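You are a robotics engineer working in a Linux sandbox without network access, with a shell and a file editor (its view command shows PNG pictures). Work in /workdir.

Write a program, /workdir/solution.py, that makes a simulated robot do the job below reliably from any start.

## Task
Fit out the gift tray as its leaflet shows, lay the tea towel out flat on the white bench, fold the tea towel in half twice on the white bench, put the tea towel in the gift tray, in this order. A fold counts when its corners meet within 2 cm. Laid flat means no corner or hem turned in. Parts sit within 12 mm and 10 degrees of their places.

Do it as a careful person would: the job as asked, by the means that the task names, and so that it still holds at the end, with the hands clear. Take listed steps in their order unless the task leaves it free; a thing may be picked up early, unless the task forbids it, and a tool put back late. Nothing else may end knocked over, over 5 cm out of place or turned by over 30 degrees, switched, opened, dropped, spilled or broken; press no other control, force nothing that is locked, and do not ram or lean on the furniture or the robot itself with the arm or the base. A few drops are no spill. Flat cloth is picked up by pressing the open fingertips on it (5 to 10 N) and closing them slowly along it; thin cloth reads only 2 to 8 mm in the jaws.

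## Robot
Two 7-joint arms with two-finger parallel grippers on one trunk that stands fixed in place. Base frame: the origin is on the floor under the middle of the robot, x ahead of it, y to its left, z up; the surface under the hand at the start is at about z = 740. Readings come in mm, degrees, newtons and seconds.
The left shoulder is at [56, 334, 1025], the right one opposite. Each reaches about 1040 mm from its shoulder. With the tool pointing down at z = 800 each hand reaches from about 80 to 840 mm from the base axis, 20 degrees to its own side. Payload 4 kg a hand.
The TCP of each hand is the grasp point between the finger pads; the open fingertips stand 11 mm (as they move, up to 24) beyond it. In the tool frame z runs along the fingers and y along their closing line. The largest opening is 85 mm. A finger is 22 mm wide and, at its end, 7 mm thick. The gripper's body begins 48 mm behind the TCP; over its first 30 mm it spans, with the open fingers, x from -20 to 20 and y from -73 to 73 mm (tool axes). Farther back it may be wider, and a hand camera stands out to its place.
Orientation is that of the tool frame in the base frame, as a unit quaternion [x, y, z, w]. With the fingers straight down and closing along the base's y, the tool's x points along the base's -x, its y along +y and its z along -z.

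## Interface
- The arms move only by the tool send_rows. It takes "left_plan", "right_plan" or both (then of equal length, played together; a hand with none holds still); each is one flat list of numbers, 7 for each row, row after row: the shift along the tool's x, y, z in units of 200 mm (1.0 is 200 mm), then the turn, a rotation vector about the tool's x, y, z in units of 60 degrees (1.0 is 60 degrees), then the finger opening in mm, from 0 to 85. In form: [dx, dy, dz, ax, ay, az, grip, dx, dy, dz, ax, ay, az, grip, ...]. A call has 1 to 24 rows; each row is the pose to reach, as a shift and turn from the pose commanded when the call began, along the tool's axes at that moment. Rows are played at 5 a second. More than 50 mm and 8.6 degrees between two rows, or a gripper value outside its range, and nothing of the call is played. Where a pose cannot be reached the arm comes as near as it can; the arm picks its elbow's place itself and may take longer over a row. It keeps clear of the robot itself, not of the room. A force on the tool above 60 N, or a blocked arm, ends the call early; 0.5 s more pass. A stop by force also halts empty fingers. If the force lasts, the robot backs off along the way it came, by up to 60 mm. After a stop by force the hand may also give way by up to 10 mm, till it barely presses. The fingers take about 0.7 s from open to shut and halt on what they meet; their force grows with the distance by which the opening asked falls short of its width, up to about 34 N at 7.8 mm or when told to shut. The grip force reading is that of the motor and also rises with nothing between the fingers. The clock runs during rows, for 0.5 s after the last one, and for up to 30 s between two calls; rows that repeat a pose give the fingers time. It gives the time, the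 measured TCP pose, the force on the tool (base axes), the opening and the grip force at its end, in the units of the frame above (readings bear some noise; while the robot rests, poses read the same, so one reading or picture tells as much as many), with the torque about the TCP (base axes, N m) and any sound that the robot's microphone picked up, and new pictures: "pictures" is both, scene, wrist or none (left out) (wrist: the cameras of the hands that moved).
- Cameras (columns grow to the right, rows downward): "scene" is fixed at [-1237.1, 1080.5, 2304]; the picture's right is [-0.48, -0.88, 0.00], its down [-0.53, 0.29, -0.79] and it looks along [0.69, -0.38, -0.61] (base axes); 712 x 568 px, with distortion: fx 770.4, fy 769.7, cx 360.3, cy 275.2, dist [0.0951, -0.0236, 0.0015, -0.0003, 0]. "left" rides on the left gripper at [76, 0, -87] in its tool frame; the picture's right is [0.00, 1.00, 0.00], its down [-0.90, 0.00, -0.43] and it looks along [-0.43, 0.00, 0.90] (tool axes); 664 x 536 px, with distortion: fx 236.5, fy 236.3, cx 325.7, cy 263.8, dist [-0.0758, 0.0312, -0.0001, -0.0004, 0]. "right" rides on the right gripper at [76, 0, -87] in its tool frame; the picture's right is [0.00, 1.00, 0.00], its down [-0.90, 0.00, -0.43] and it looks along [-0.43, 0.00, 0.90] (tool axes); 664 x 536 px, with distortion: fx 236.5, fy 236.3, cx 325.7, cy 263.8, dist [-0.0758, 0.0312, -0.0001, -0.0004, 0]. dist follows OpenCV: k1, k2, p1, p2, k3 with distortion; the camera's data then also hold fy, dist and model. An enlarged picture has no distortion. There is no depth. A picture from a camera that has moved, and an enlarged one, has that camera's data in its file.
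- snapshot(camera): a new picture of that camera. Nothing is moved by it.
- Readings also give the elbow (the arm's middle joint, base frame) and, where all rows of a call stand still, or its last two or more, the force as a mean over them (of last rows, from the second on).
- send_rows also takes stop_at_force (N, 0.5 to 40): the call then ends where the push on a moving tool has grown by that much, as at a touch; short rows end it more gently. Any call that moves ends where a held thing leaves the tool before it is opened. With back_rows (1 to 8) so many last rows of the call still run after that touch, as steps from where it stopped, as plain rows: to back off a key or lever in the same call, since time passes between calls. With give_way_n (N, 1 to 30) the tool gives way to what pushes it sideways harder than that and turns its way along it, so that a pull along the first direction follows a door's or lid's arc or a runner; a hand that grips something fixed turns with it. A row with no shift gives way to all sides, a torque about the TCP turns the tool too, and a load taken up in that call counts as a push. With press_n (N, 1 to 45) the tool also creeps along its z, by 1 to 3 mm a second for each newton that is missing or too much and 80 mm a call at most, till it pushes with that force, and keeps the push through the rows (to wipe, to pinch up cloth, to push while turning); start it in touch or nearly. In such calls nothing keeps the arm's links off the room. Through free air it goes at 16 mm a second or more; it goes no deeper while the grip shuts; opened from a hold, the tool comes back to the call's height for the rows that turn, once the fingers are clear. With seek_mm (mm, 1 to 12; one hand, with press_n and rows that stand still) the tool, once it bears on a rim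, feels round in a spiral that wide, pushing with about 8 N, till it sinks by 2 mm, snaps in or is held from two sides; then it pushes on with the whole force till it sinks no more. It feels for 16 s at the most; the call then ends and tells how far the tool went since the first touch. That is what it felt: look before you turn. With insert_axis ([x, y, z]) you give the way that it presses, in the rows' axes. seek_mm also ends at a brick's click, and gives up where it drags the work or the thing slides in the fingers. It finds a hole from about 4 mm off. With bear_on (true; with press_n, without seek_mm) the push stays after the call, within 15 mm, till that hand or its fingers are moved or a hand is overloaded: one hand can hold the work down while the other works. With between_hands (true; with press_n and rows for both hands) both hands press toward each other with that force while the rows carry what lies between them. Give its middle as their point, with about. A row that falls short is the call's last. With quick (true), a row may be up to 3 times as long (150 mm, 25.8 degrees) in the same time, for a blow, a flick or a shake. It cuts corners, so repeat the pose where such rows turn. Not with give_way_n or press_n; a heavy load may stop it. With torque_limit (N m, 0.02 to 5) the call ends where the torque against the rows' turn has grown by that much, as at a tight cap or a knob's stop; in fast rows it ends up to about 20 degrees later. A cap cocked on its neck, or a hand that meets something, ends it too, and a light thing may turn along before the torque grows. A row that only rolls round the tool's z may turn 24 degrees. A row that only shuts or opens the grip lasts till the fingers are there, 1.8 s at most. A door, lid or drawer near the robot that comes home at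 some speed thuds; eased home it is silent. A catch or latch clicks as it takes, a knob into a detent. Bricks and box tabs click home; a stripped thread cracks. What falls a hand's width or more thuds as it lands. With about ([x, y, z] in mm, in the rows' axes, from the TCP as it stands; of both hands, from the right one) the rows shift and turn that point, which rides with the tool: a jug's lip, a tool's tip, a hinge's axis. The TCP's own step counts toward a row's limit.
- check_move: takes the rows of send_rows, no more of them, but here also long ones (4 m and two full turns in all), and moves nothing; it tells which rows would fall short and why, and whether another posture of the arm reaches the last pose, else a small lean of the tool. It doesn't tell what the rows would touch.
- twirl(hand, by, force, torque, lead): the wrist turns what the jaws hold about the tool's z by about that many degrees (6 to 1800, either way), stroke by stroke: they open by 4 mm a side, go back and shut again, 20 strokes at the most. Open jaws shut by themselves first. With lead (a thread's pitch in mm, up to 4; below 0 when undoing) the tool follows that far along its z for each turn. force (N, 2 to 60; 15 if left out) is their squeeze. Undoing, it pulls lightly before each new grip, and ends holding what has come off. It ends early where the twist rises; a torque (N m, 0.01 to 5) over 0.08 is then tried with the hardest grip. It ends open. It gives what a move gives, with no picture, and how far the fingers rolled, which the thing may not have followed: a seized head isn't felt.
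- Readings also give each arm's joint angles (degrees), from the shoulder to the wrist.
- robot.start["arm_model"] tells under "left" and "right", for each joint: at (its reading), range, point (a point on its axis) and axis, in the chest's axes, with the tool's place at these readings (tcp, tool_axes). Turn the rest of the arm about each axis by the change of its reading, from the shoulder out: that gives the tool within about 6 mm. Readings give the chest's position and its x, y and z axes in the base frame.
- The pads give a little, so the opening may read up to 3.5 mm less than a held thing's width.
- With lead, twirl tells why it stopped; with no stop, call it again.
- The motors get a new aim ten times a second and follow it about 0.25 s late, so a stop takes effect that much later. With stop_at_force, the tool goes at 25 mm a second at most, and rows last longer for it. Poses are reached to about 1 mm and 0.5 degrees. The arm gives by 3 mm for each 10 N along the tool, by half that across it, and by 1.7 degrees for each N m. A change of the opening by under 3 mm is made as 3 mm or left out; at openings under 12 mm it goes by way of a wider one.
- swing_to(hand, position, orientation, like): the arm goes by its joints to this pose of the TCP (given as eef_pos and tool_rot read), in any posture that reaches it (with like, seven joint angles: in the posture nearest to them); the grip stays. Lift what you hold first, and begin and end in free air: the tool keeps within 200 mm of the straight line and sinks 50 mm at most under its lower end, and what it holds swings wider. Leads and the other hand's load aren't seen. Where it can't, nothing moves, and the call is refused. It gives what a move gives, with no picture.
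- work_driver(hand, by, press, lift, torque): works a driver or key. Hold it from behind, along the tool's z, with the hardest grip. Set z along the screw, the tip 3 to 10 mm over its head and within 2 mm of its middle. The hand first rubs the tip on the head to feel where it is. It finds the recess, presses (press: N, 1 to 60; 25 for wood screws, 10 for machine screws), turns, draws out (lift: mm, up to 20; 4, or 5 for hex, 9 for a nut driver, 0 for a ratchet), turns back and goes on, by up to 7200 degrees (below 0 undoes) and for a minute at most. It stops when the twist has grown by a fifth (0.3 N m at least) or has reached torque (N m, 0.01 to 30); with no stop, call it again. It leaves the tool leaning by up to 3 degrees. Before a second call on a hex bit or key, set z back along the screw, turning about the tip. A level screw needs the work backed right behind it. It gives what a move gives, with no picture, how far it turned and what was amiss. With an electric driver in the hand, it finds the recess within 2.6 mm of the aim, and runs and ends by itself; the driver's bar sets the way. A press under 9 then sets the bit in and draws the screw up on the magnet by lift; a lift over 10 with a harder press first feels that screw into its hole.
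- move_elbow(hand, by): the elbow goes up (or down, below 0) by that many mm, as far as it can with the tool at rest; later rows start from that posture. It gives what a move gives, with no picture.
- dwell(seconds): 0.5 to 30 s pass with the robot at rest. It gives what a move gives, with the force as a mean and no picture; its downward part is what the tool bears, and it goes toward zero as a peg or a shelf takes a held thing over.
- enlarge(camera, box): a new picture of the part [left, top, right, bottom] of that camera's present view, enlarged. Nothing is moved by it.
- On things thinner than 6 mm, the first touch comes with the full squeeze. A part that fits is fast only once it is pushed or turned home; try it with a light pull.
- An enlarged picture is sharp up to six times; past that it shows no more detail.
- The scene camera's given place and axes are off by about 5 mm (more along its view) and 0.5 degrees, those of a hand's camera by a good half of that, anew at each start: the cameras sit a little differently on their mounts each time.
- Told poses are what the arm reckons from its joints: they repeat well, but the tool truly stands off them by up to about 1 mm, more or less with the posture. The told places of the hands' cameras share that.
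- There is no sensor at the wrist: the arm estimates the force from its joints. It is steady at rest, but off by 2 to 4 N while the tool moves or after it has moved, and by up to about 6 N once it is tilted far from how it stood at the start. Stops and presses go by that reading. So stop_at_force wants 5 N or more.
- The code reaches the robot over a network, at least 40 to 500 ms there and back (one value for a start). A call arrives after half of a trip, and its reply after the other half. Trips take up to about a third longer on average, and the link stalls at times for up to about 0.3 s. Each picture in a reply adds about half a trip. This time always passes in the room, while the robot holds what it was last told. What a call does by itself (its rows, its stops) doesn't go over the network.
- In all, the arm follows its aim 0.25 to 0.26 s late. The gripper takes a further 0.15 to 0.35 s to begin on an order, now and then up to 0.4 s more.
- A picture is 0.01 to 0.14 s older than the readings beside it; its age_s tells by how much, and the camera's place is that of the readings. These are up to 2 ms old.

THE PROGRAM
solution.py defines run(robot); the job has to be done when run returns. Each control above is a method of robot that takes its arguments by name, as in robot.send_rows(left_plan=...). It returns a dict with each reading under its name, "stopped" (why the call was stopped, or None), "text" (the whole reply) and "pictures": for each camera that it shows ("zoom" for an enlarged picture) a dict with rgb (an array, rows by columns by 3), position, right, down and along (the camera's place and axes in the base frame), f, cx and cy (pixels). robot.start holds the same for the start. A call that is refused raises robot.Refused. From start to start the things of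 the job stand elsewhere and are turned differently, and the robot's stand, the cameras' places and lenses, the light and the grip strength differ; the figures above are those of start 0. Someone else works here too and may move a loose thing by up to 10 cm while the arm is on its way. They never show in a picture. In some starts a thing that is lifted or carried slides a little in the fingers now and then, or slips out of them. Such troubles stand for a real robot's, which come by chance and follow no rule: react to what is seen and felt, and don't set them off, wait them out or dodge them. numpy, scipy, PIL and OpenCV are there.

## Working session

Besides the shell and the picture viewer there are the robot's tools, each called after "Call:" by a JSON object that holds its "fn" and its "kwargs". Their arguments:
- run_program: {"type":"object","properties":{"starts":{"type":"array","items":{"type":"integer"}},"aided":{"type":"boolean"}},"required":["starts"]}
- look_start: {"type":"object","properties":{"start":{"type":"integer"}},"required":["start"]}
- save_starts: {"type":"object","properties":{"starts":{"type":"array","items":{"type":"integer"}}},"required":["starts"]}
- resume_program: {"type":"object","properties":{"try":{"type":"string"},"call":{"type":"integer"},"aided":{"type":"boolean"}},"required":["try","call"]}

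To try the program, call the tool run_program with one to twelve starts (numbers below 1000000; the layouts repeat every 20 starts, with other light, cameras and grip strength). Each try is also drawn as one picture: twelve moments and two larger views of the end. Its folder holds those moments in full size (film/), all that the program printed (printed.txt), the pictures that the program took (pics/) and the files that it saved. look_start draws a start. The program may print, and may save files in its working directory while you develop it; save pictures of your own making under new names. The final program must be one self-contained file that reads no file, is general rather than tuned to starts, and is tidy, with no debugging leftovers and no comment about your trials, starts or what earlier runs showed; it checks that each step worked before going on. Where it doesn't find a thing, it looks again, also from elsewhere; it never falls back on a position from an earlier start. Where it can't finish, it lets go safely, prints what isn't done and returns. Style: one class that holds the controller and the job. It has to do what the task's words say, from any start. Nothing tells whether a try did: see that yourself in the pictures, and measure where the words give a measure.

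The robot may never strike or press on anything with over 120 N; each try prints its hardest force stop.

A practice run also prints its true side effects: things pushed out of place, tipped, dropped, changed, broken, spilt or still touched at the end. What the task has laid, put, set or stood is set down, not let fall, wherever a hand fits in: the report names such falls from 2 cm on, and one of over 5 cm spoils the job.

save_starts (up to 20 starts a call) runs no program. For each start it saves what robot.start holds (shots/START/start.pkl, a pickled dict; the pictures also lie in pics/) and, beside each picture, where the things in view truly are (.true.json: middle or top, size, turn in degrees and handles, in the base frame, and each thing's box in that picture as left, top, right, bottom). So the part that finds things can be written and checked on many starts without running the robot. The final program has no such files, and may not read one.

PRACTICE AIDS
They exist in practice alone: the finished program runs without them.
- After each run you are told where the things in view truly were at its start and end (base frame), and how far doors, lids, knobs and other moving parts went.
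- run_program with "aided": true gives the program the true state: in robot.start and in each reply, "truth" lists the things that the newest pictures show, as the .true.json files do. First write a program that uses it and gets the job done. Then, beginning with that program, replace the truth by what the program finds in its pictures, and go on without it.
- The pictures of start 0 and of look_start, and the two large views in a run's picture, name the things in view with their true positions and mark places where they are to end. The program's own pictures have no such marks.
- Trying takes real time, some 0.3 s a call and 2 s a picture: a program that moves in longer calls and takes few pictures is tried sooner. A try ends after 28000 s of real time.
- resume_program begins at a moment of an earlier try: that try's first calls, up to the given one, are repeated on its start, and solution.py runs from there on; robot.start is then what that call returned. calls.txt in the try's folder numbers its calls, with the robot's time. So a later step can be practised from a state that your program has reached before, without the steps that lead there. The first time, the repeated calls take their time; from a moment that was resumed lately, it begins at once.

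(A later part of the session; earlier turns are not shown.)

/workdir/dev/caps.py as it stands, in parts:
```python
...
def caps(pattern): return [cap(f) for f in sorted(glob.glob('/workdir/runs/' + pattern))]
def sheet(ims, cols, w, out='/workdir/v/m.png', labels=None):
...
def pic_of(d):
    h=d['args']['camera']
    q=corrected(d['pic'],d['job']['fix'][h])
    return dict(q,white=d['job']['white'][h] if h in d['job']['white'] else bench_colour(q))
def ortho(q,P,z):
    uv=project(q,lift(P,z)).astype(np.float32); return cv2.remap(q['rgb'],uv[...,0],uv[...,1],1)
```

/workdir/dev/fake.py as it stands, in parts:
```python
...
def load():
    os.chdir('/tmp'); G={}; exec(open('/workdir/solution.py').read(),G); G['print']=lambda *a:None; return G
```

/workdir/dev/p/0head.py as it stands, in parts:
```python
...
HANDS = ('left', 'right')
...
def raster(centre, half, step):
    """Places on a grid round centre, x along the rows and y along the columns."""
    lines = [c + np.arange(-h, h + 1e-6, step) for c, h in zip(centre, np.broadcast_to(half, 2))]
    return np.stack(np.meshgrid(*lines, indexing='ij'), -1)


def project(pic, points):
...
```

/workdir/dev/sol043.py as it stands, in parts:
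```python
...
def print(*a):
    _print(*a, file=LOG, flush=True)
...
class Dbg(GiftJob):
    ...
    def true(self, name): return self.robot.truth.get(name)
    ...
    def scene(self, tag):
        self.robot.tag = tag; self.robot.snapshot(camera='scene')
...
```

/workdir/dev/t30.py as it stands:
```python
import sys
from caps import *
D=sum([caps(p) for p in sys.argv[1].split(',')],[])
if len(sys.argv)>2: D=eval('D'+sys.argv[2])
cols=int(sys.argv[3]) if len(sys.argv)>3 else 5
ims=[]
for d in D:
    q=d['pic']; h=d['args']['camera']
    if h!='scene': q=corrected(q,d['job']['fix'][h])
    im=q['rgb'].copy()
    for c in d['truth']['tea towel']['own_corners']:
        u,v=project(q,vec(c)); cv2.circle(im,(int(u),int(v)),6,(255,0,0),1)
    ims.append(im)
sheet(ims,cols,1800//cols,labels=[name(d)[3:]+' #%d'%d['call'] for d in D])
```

View /workdir/v/m.png

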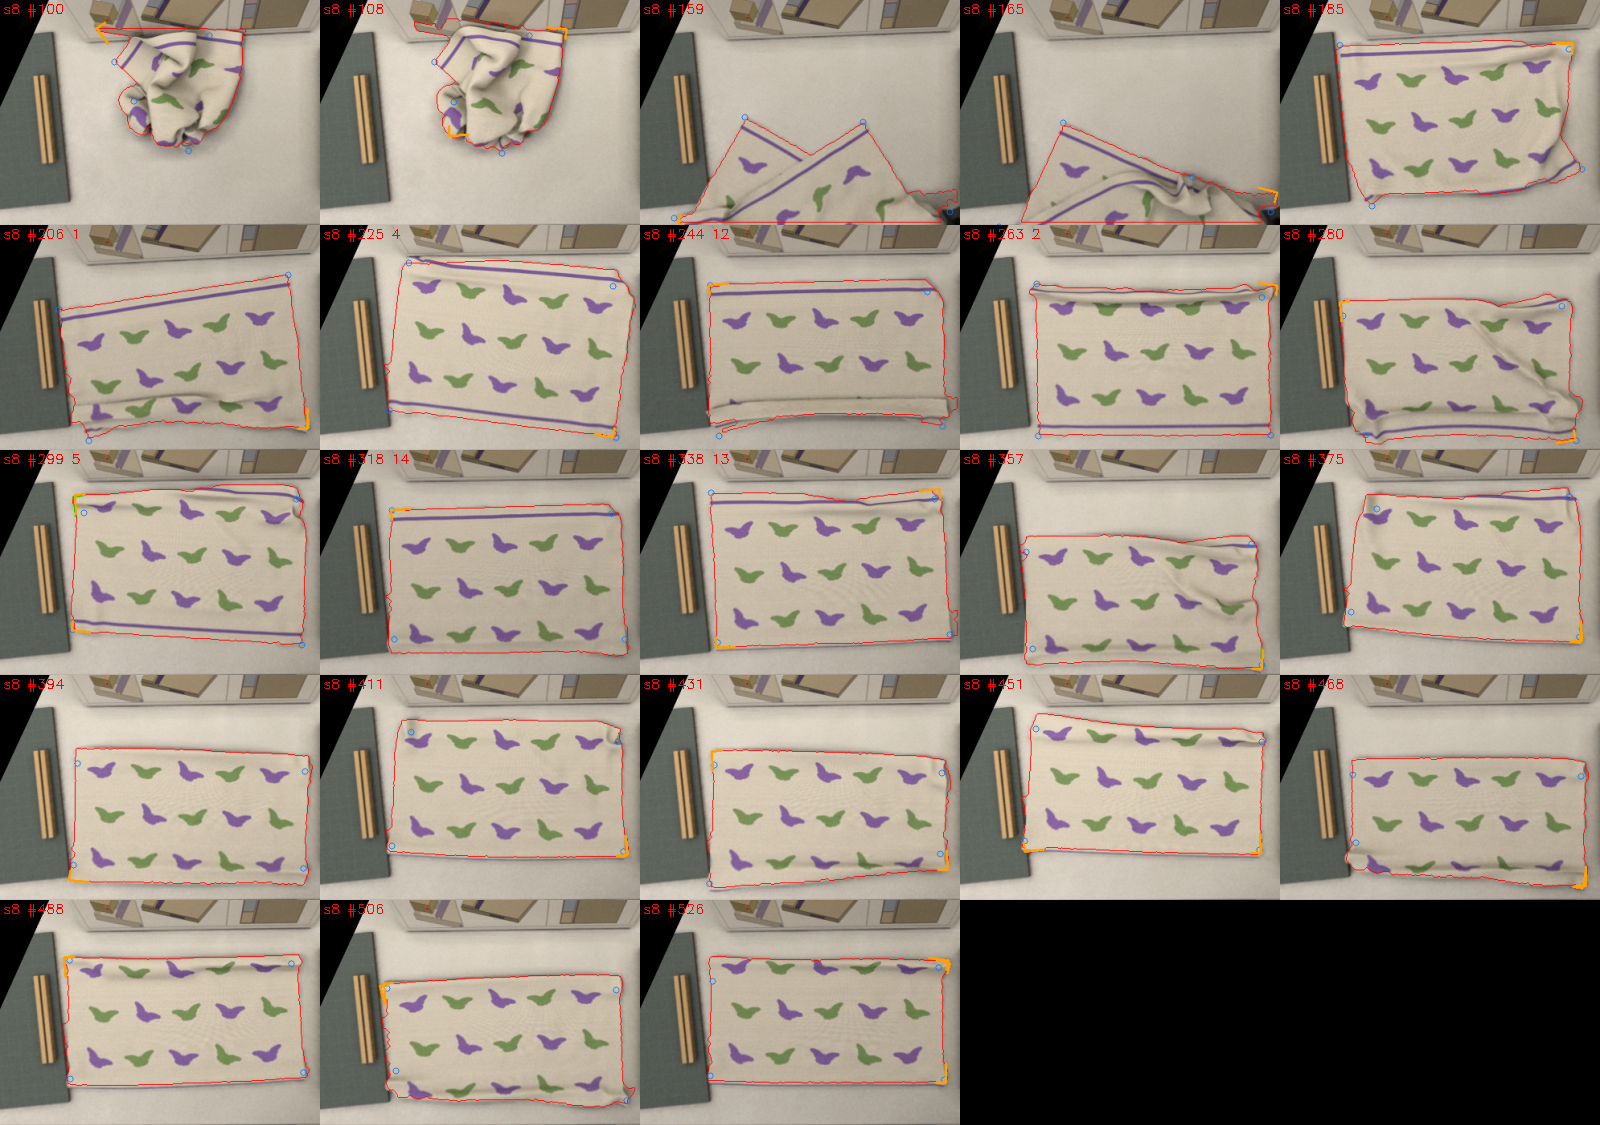

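View /workdir/runs/048_start19/film.png

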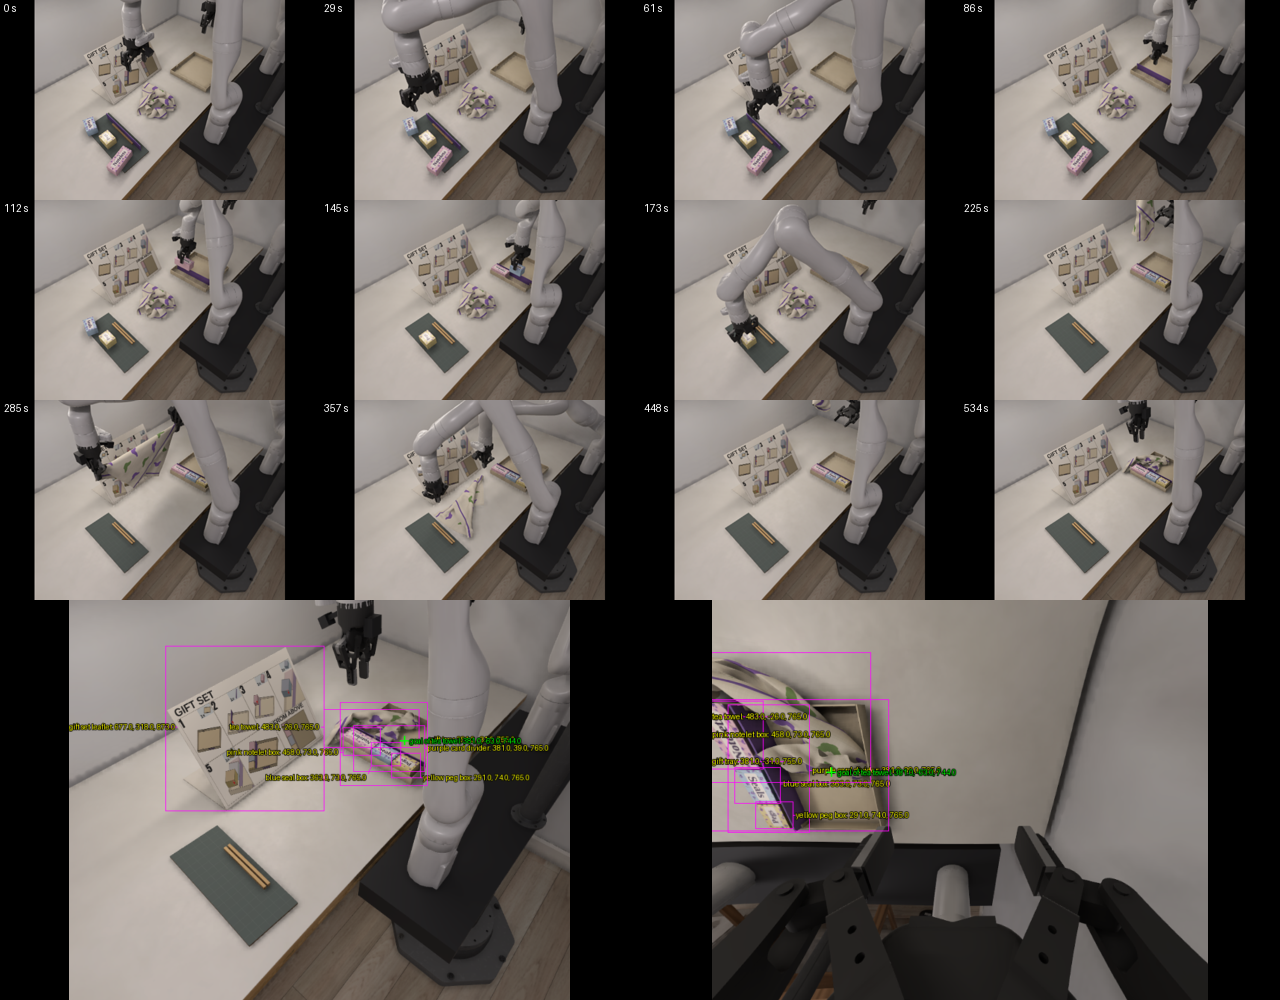

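```bash
cd /workdir/dev; sed -i 's/u,v=project(q,vec(c));/u,v=np.clip(project(q,vec(c)),-5000,5000);/' t30.py; python3 t30.py '048_start17/cap*hang*,048_start17/cap*near*,048_start17/cap*_in*,048_start17/cap*diag*,048_start17/cap*hem*' '[:]' 5
```

```text
(no output)
```

View /workdir/v/m.png

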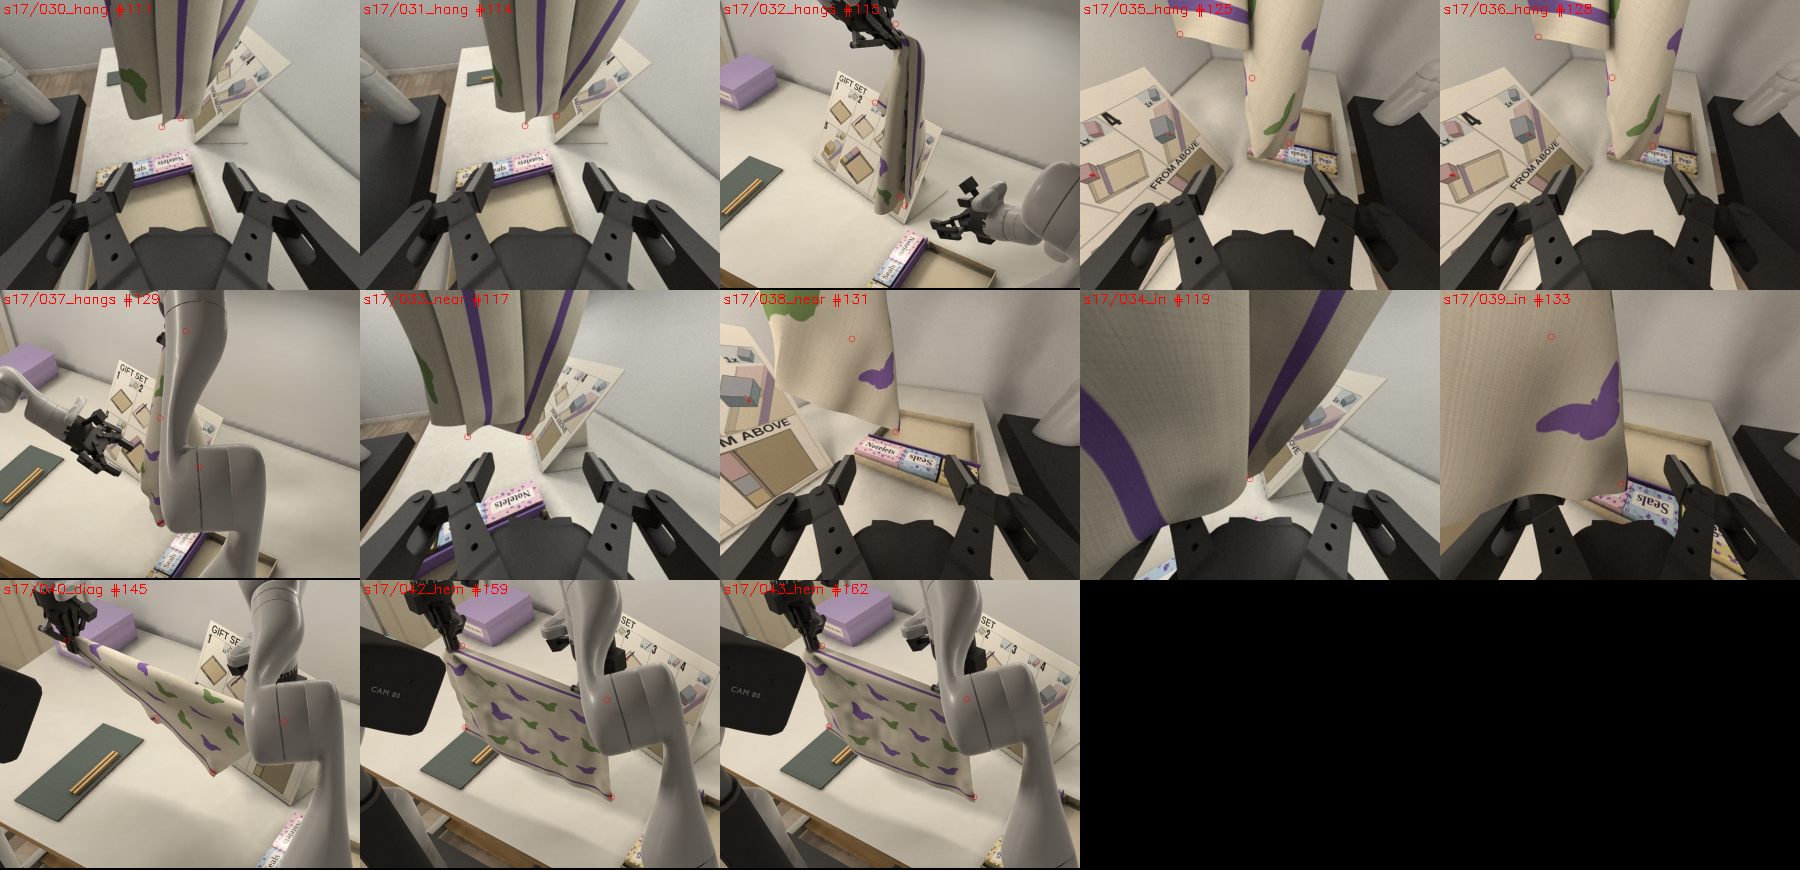

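```bash
cd /workdir/dev; cat > t31.py <<'E'
import sys
from caps import *
ims=[];lab=[]
for k in (0,1,2,3,6,8,9,13,14,17,18,19):
    D=caps('048_start%d/cap*_hang.pkl'%k)
    for h in HANDS:
        d=next((d for d in D if d['args']['camera']==h),None)
        if not d: continue
        q=pic_of(d); rgb=cv2.GaussianBlur(q['rgb'].astype(np.float32),(0,0),1.2)[:260]
        t=(np.log(rgb+4)-q['white'])@np.array([[1, -0.5, 1 / 3], [0, 1, 1 / 3], [-1, -0.5, 1 / 3]])
        cream=t[...,0]+0.7*t[...,1]
        c=cv2.applyColorMap(np.uint8(np.clip((cream+0.1)/0.4,0,1)*255),cv2.COLORMAP_JET)[...,::-1]
        ims.append(np.vstack([q['rgb'][:260],c])); lab.append('%d%s'%(k,h[0]))
sheet(ims,6,300,labels=lab)
E
python3 t31.py
```

```text
(no output)
```

View /workdir/v/m.png

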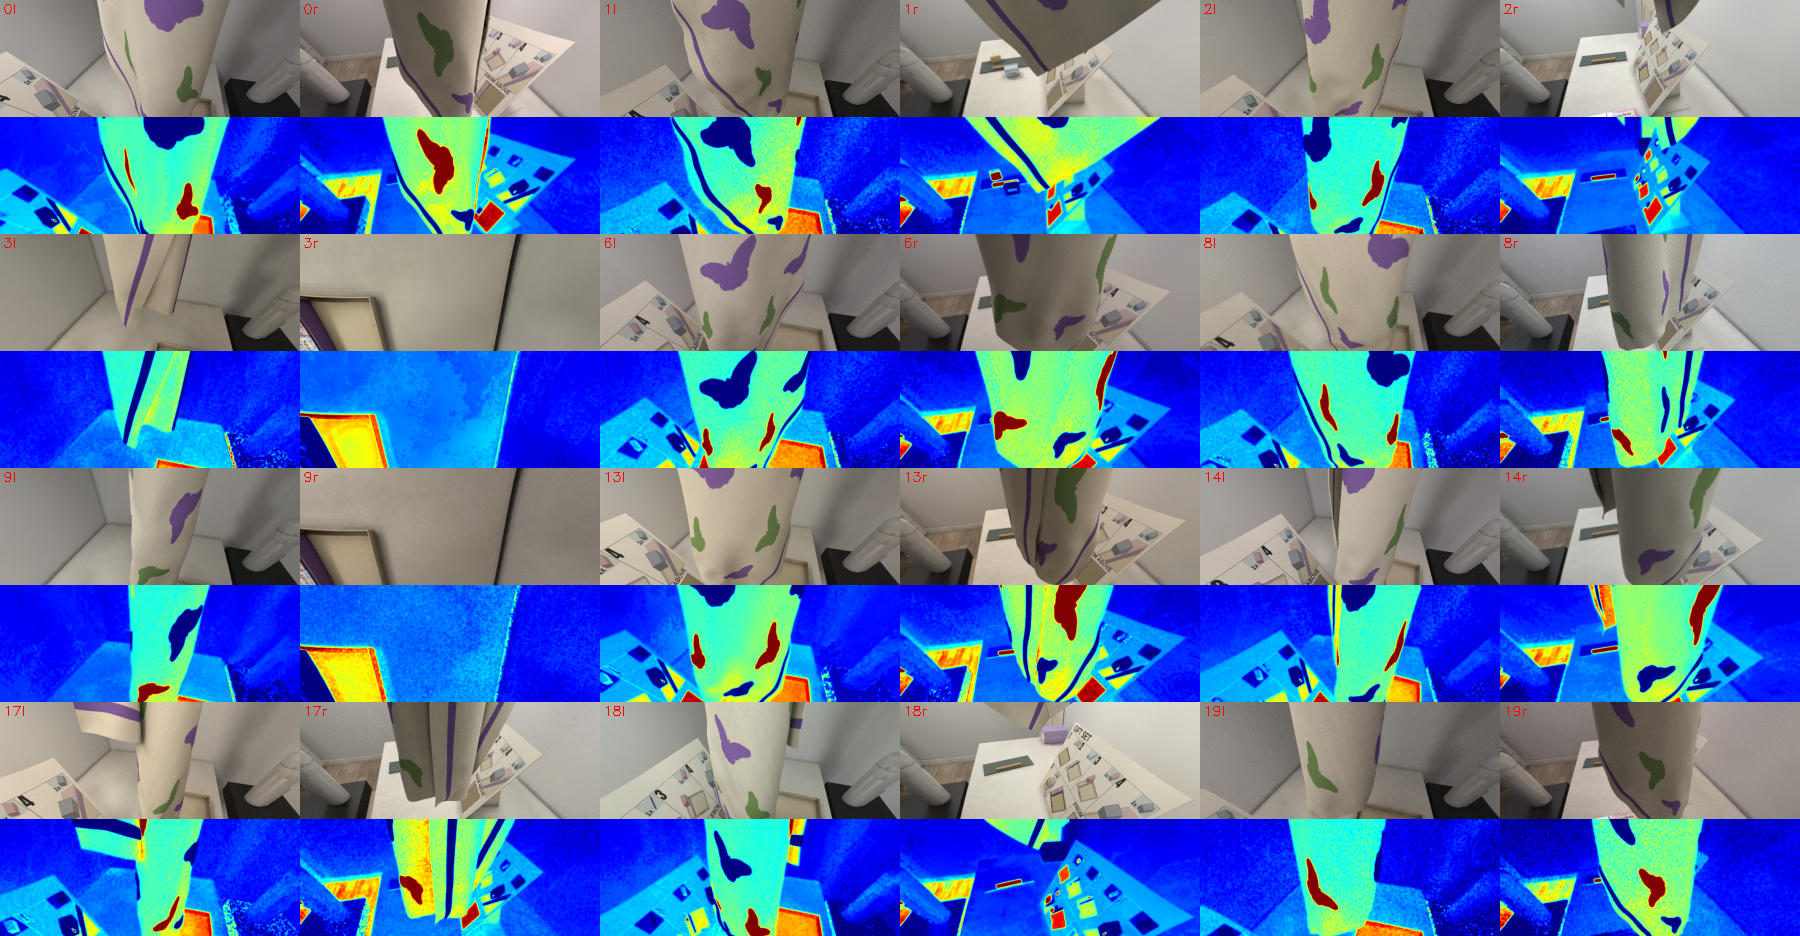

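```bash
cd /workdir/dev; python3 - <<'E'
from caps import *
import json
ims=[];lab=[]
for k in (17,3,15,11,12,5):
    s=pickle.load(open('/workdir/shots/%d/start.pkl'%k,'rb')); ims.append(s['pictures']['scene']['rgb']); lab.append(k)
sheet(ims,3,560,labels=lab)
print(s['arm_model']); print([k for k in s])
names=set()
for k in range(20):
    for f in glob.glob('/workdir/shots/%d/pics/*scene.true.json'%k):
        t=json.load(open(f)); t=t if isinstance(t,list) else t.get('things',t)
        for a in t: names.add(a['name'])
print(names)
E
```

```text
{'left': {'at': [-27.03, 34.18, -49.53, 80.96, 26.04, 76.69, 156.51], 'range': [[-175.0, 175.0], [-126.0, 126.0], [-175.0, 175.0], [2.0, 145.0], [-175.0, 175.0], [-117.0, 117.0], [-175.0, 175.0]], 'point': [[60.0, 330.0, -128.4], [57.6, 334.8, 0.0], [159.9, 394.2, 174.1], [263.5, 442.4, 350.8], [447.8, 356.0, 305.6], [542.3, 314.7, 281.2], [542.2, 314.5, 113.8]], 'axis': [[0.0, 0.0, -1.0], [-0.4545, 0.8907, 0.0], [0.5004, 0.2553, 0.8273], [0.2656, 0.8642, -0.4273], [0.8925, -0.3881, -0.2301], [0.3987, 0.9171, -0.0001], [0.0, -0.0002, -1.0]], 'slides': [False, False, False, False, False, False, False], 'tcp': [542.2, 314.5, -28.3], 'tool_axes': [[-1.0, 0.0002, 0.0], [0.0002, 1.0, -0.0002], [0.0, -0.0002, -1.0]]}, 'right': {'at': [17.13, 21.88, -20.91, 78.85, 7.73, 80.67, 142.06], 'range': [[-175.0, 175.0], [-126.0, 126.0], [-175.0, 175.0], [2.0, 145.0], [-175.0, 175.0], [-117.0, 117.0], [-175.0, 175.0]], 'point': [[60.0, -330.0, -128.4], [61.6, -335.1, 0.0], [138.4, -318.1, 195.2], [209.5, -290.0, 391.3], [368.0, -158.5, 358.4], [450.4, -94.1, 341.2], [450.2, -93.9, 173.7]], 'axis': [[0.0, 0.0, 1.0], [-0.2946, 0.9556, 0.0], [-0.3561, -0.1098, -0.928], [-0.5917, 0.7951, 0.133], [-0.7785, -0.6064, 0.1621], [-0.6145, 0.789, 0.0003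], [0.0001, -0.0003, 1.0]], 'slides': [False, False, False, False, False, False, False], 'tcp': [450.2, -93.9, 31.7], 'tool_axes': [[-1.0, 0.0006, 0.0001], [0.0006, 1.0, 0.0003], [-0.0001, 0.0003, -1.0]]}}
['stopped', 'text', 't', 'left_eef_pos', 'left_tool_rot', 'left_wrist_force', 'left_wrist_torque', 'left_grip_width', 'left_grasp_force', 'left_joint angles', 'left_elbow', 'right_eef_pos', 'right_tool_rot', 'right_wrist_force', 'right_wrist_torque', 'right_grip_width', 'right_grasp_force', 'right_joint angles', 'right_elbow', 'chest position', 'chest axes', 'pictures', 'arm_model']
{'tea towel', 'pink notelet box', 'white bench', 'blue seal box', 'gift set leaflet', 'gift parts board', 'purple card divider', 'gift tray', 'yellow peg box'}
```

View /workdir/v/m.png

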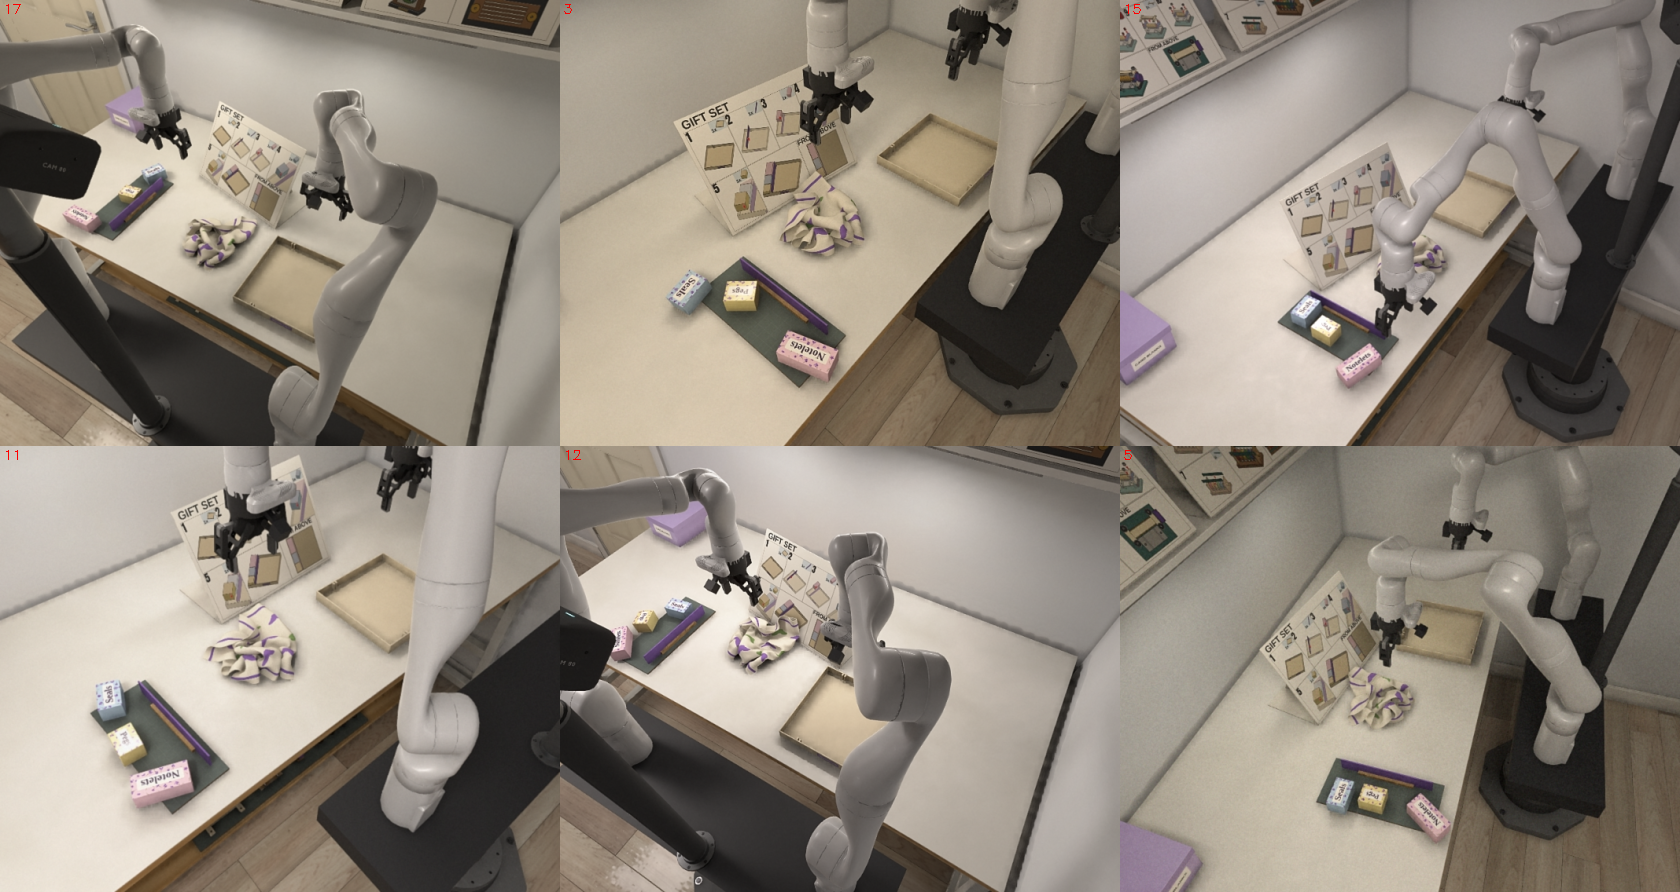

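```bash
cd /workdir/dev; cat > t32.py <<'E'
import sys,re
from caps import *
ims=[];lab=[]
for run,calls in eval(sys.argv[1]):
    for d in caps(run+'/cap*look*'):
        if d['call'] not in calls: continue
        q=pic_of(d); c=np.array(d['truth']['tea towel']['own_corners']); m=c[:,:2].mean(0); t=[]
        for sx,sy in ((1,1),(1,-1),(-1,1),(-1,-1)):
            k=c[np.argmax(c[:,0]*sx+c[:,1]*sy)]; P=raster(k[:2]-25*np.array((sx,sy)),50,0.7); im=ortho(q,P,742).copy()
            cv2.circle(im,tuple(int(v) for v in ((k[:2]-P[0,0])/0.7)[::-1]),3,(255,0,0),1); t.append(im[::-1,::-1])
        ims.append(np.pad(np.vstack([np.hstack(t[:2]),np.hstack(t[2:])]),((2,2),(2,2),(0,0)))); lab.append(run[4:]+' #%d'%d['call'])
sheet(ims,6,290,labels=lab)
E
python3 t32.py "[('048_start17',(171,)),('048_start2',(184,)),('048_start9',(198,218,256)),('048_start6',(297,)),('048_start14',(175,212,246,285,382,419)),('048_start8',(185,206,225,244,263,299))]"
```

```text
(no output)
```

View /workdir/v/m.png

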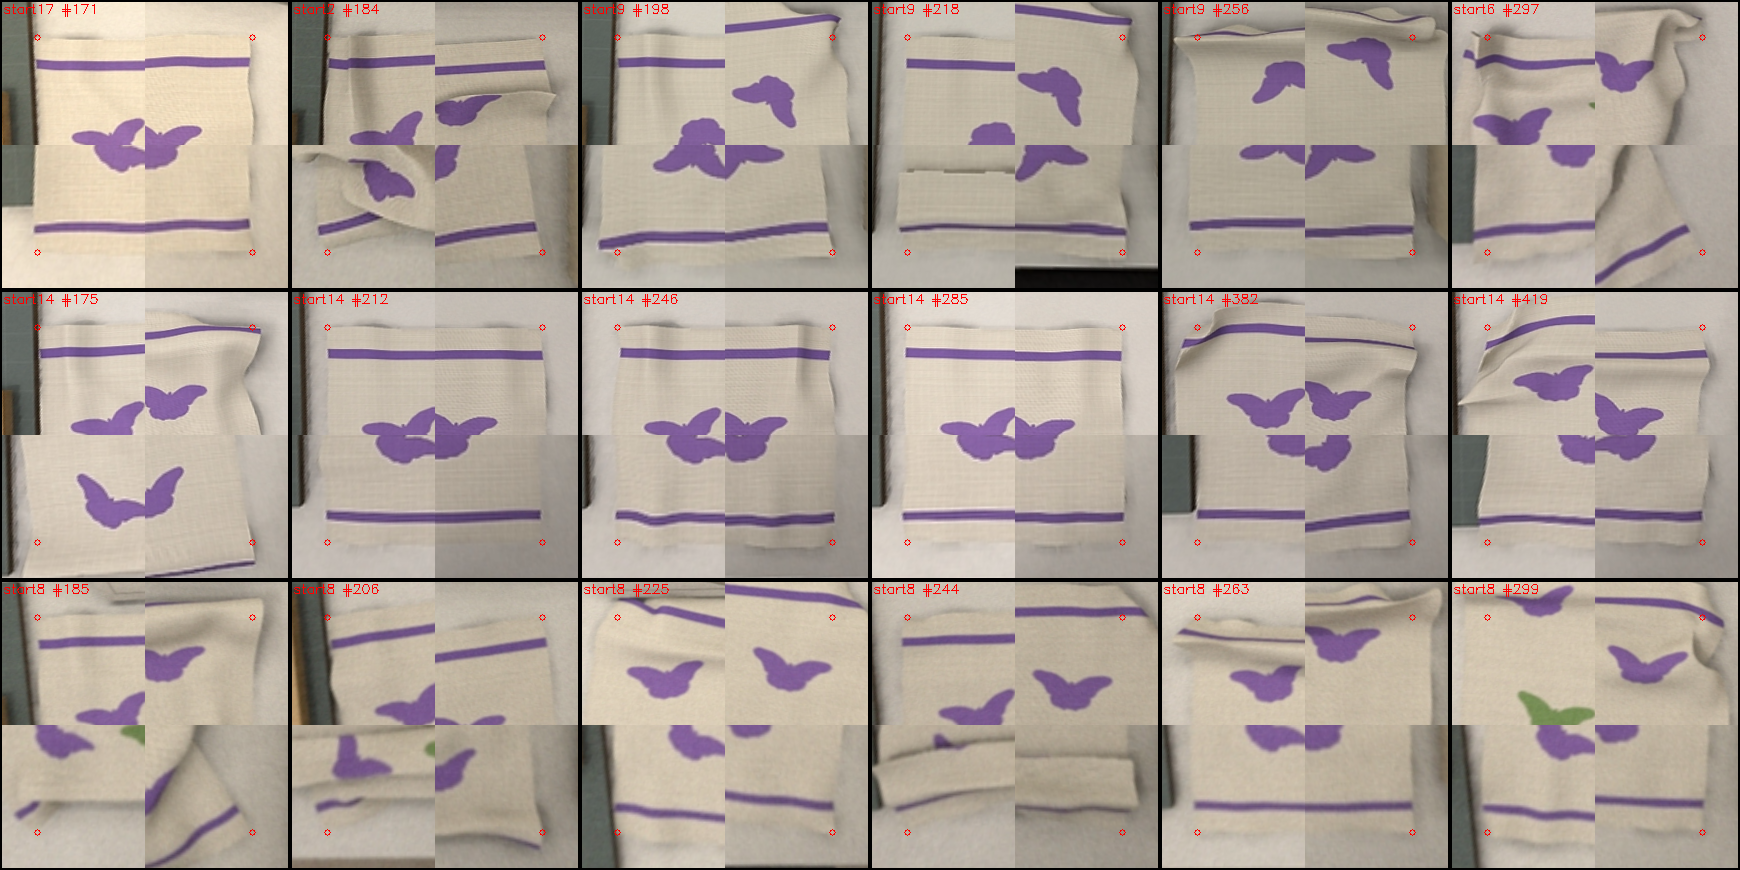

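```bash
cd /workdir/dev; cat > t33.py <<'E'
import sys,re
from caps import *
ims=[];lab=[]
for run,calls,ks in eval(sys.argv[1]):
    for d in caps(run+'/cap*hem*'):
        if d['call'] not in calls: continue
        q=d['pic']; c=np.array(d['truth']['tea towel']['own_corners'])
        for k in ks:
            uv=project(q,c[k]); s=q['f']/np.linalg.norm(c[k]-q['position']); r=70*s
            M=np.array([[1,0,r-uv[0]],[0,1,r-uv[1]]])*300/(2*r); im=cv2.warpAffine(q['rgb'],M,(300,300),flags=cv2.INTER_CUBIC); cv2.circle(im,(150,150),3,(255,0,0),1)
            ims.append(im); lab.append(run[4:]+' #%d c%d'%(d['call'],k))
sheet(ims,6,290,labels=lab)
E
python3 t33.py "[('048_start9',(190,),(3,)),('048_start9',(209,),(3,)),('048_start14',(374,392),(1,0)),('048_start8',(216,236,310),(1,)),('048_start17',(162,),(1,)),('048_start14',(166,186),(1,))]"
```

```text
(no output)
```

View /workdir/v/m.png

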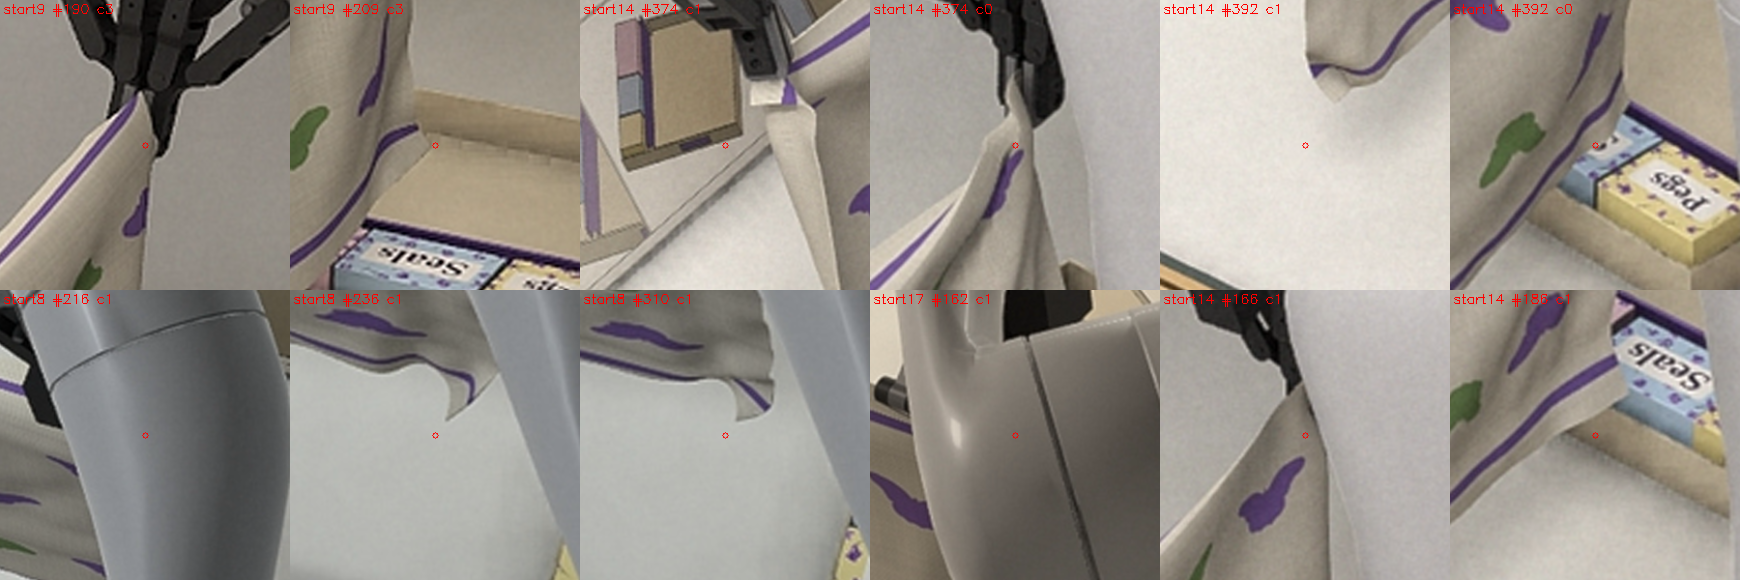

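```bash
cd /workdir; ls; ls dev dev/p; wc -l dev/p/*.py dev/f*.py dev/dbg.py; cat dev/mk.sh; nproc
```

```text
dev
pics
runs
shots
solution.py
start0
v
dev:
base.py
cam.py
caps.py
dbg.py
e1.py
e10.py
e11.py
e12.py
e13.py
e14.py
e15.py
e16.py
e17.py
e18.py
e19.py
e2.py
e20.py
e21.py
e3.py
e4.py
e5.py
e6.py
e7.py
e8.py
e9.py
f1.py
f2.py
f3.py
f4.py
f5.py
f6.py
fake.py
job.py
kin.py
last.sh
lk.py
lk0.py
mk.sh
mont.py
orth.py
p
p043
sim.py
sol043.py
t1.py
t10.py
t11.py
t12.py
t13.py
t14.py
t15.py
t16.py
t17.py
t18.py
t19.py
t2.py
t20.py
t21.py
t22.py
t23.py
t24.py
t3.py
t30.py
t31.py
t32.py
t33.py
t4.py
t5.py
t6.py
t7.py
t8.py
t9.py
vis.py

dev/p:
0head.py
1move.py
2tray.py
3towel.py
  424 dev/p/0head.py
  108 dev/p/1move.py
  196 dev/p/2tray.py
  335 dev/p/3towel.py
   53 dev/f1.py
   10 dev/f2.py
   46 dev/f3.py
   49 dev/f4.py
   20 dev/f5.py
  162 dev/f6.py
   38 dev/fake.py
   78 dev/dbg.py
 1519 total
#!/bin/bash
cd /workdir/dev; cat p/[0-8]*.py dbg.py "$@" > ../solution.py; python3 -c "compile(open('../solution.py').read(),'s','exec')"
2
```

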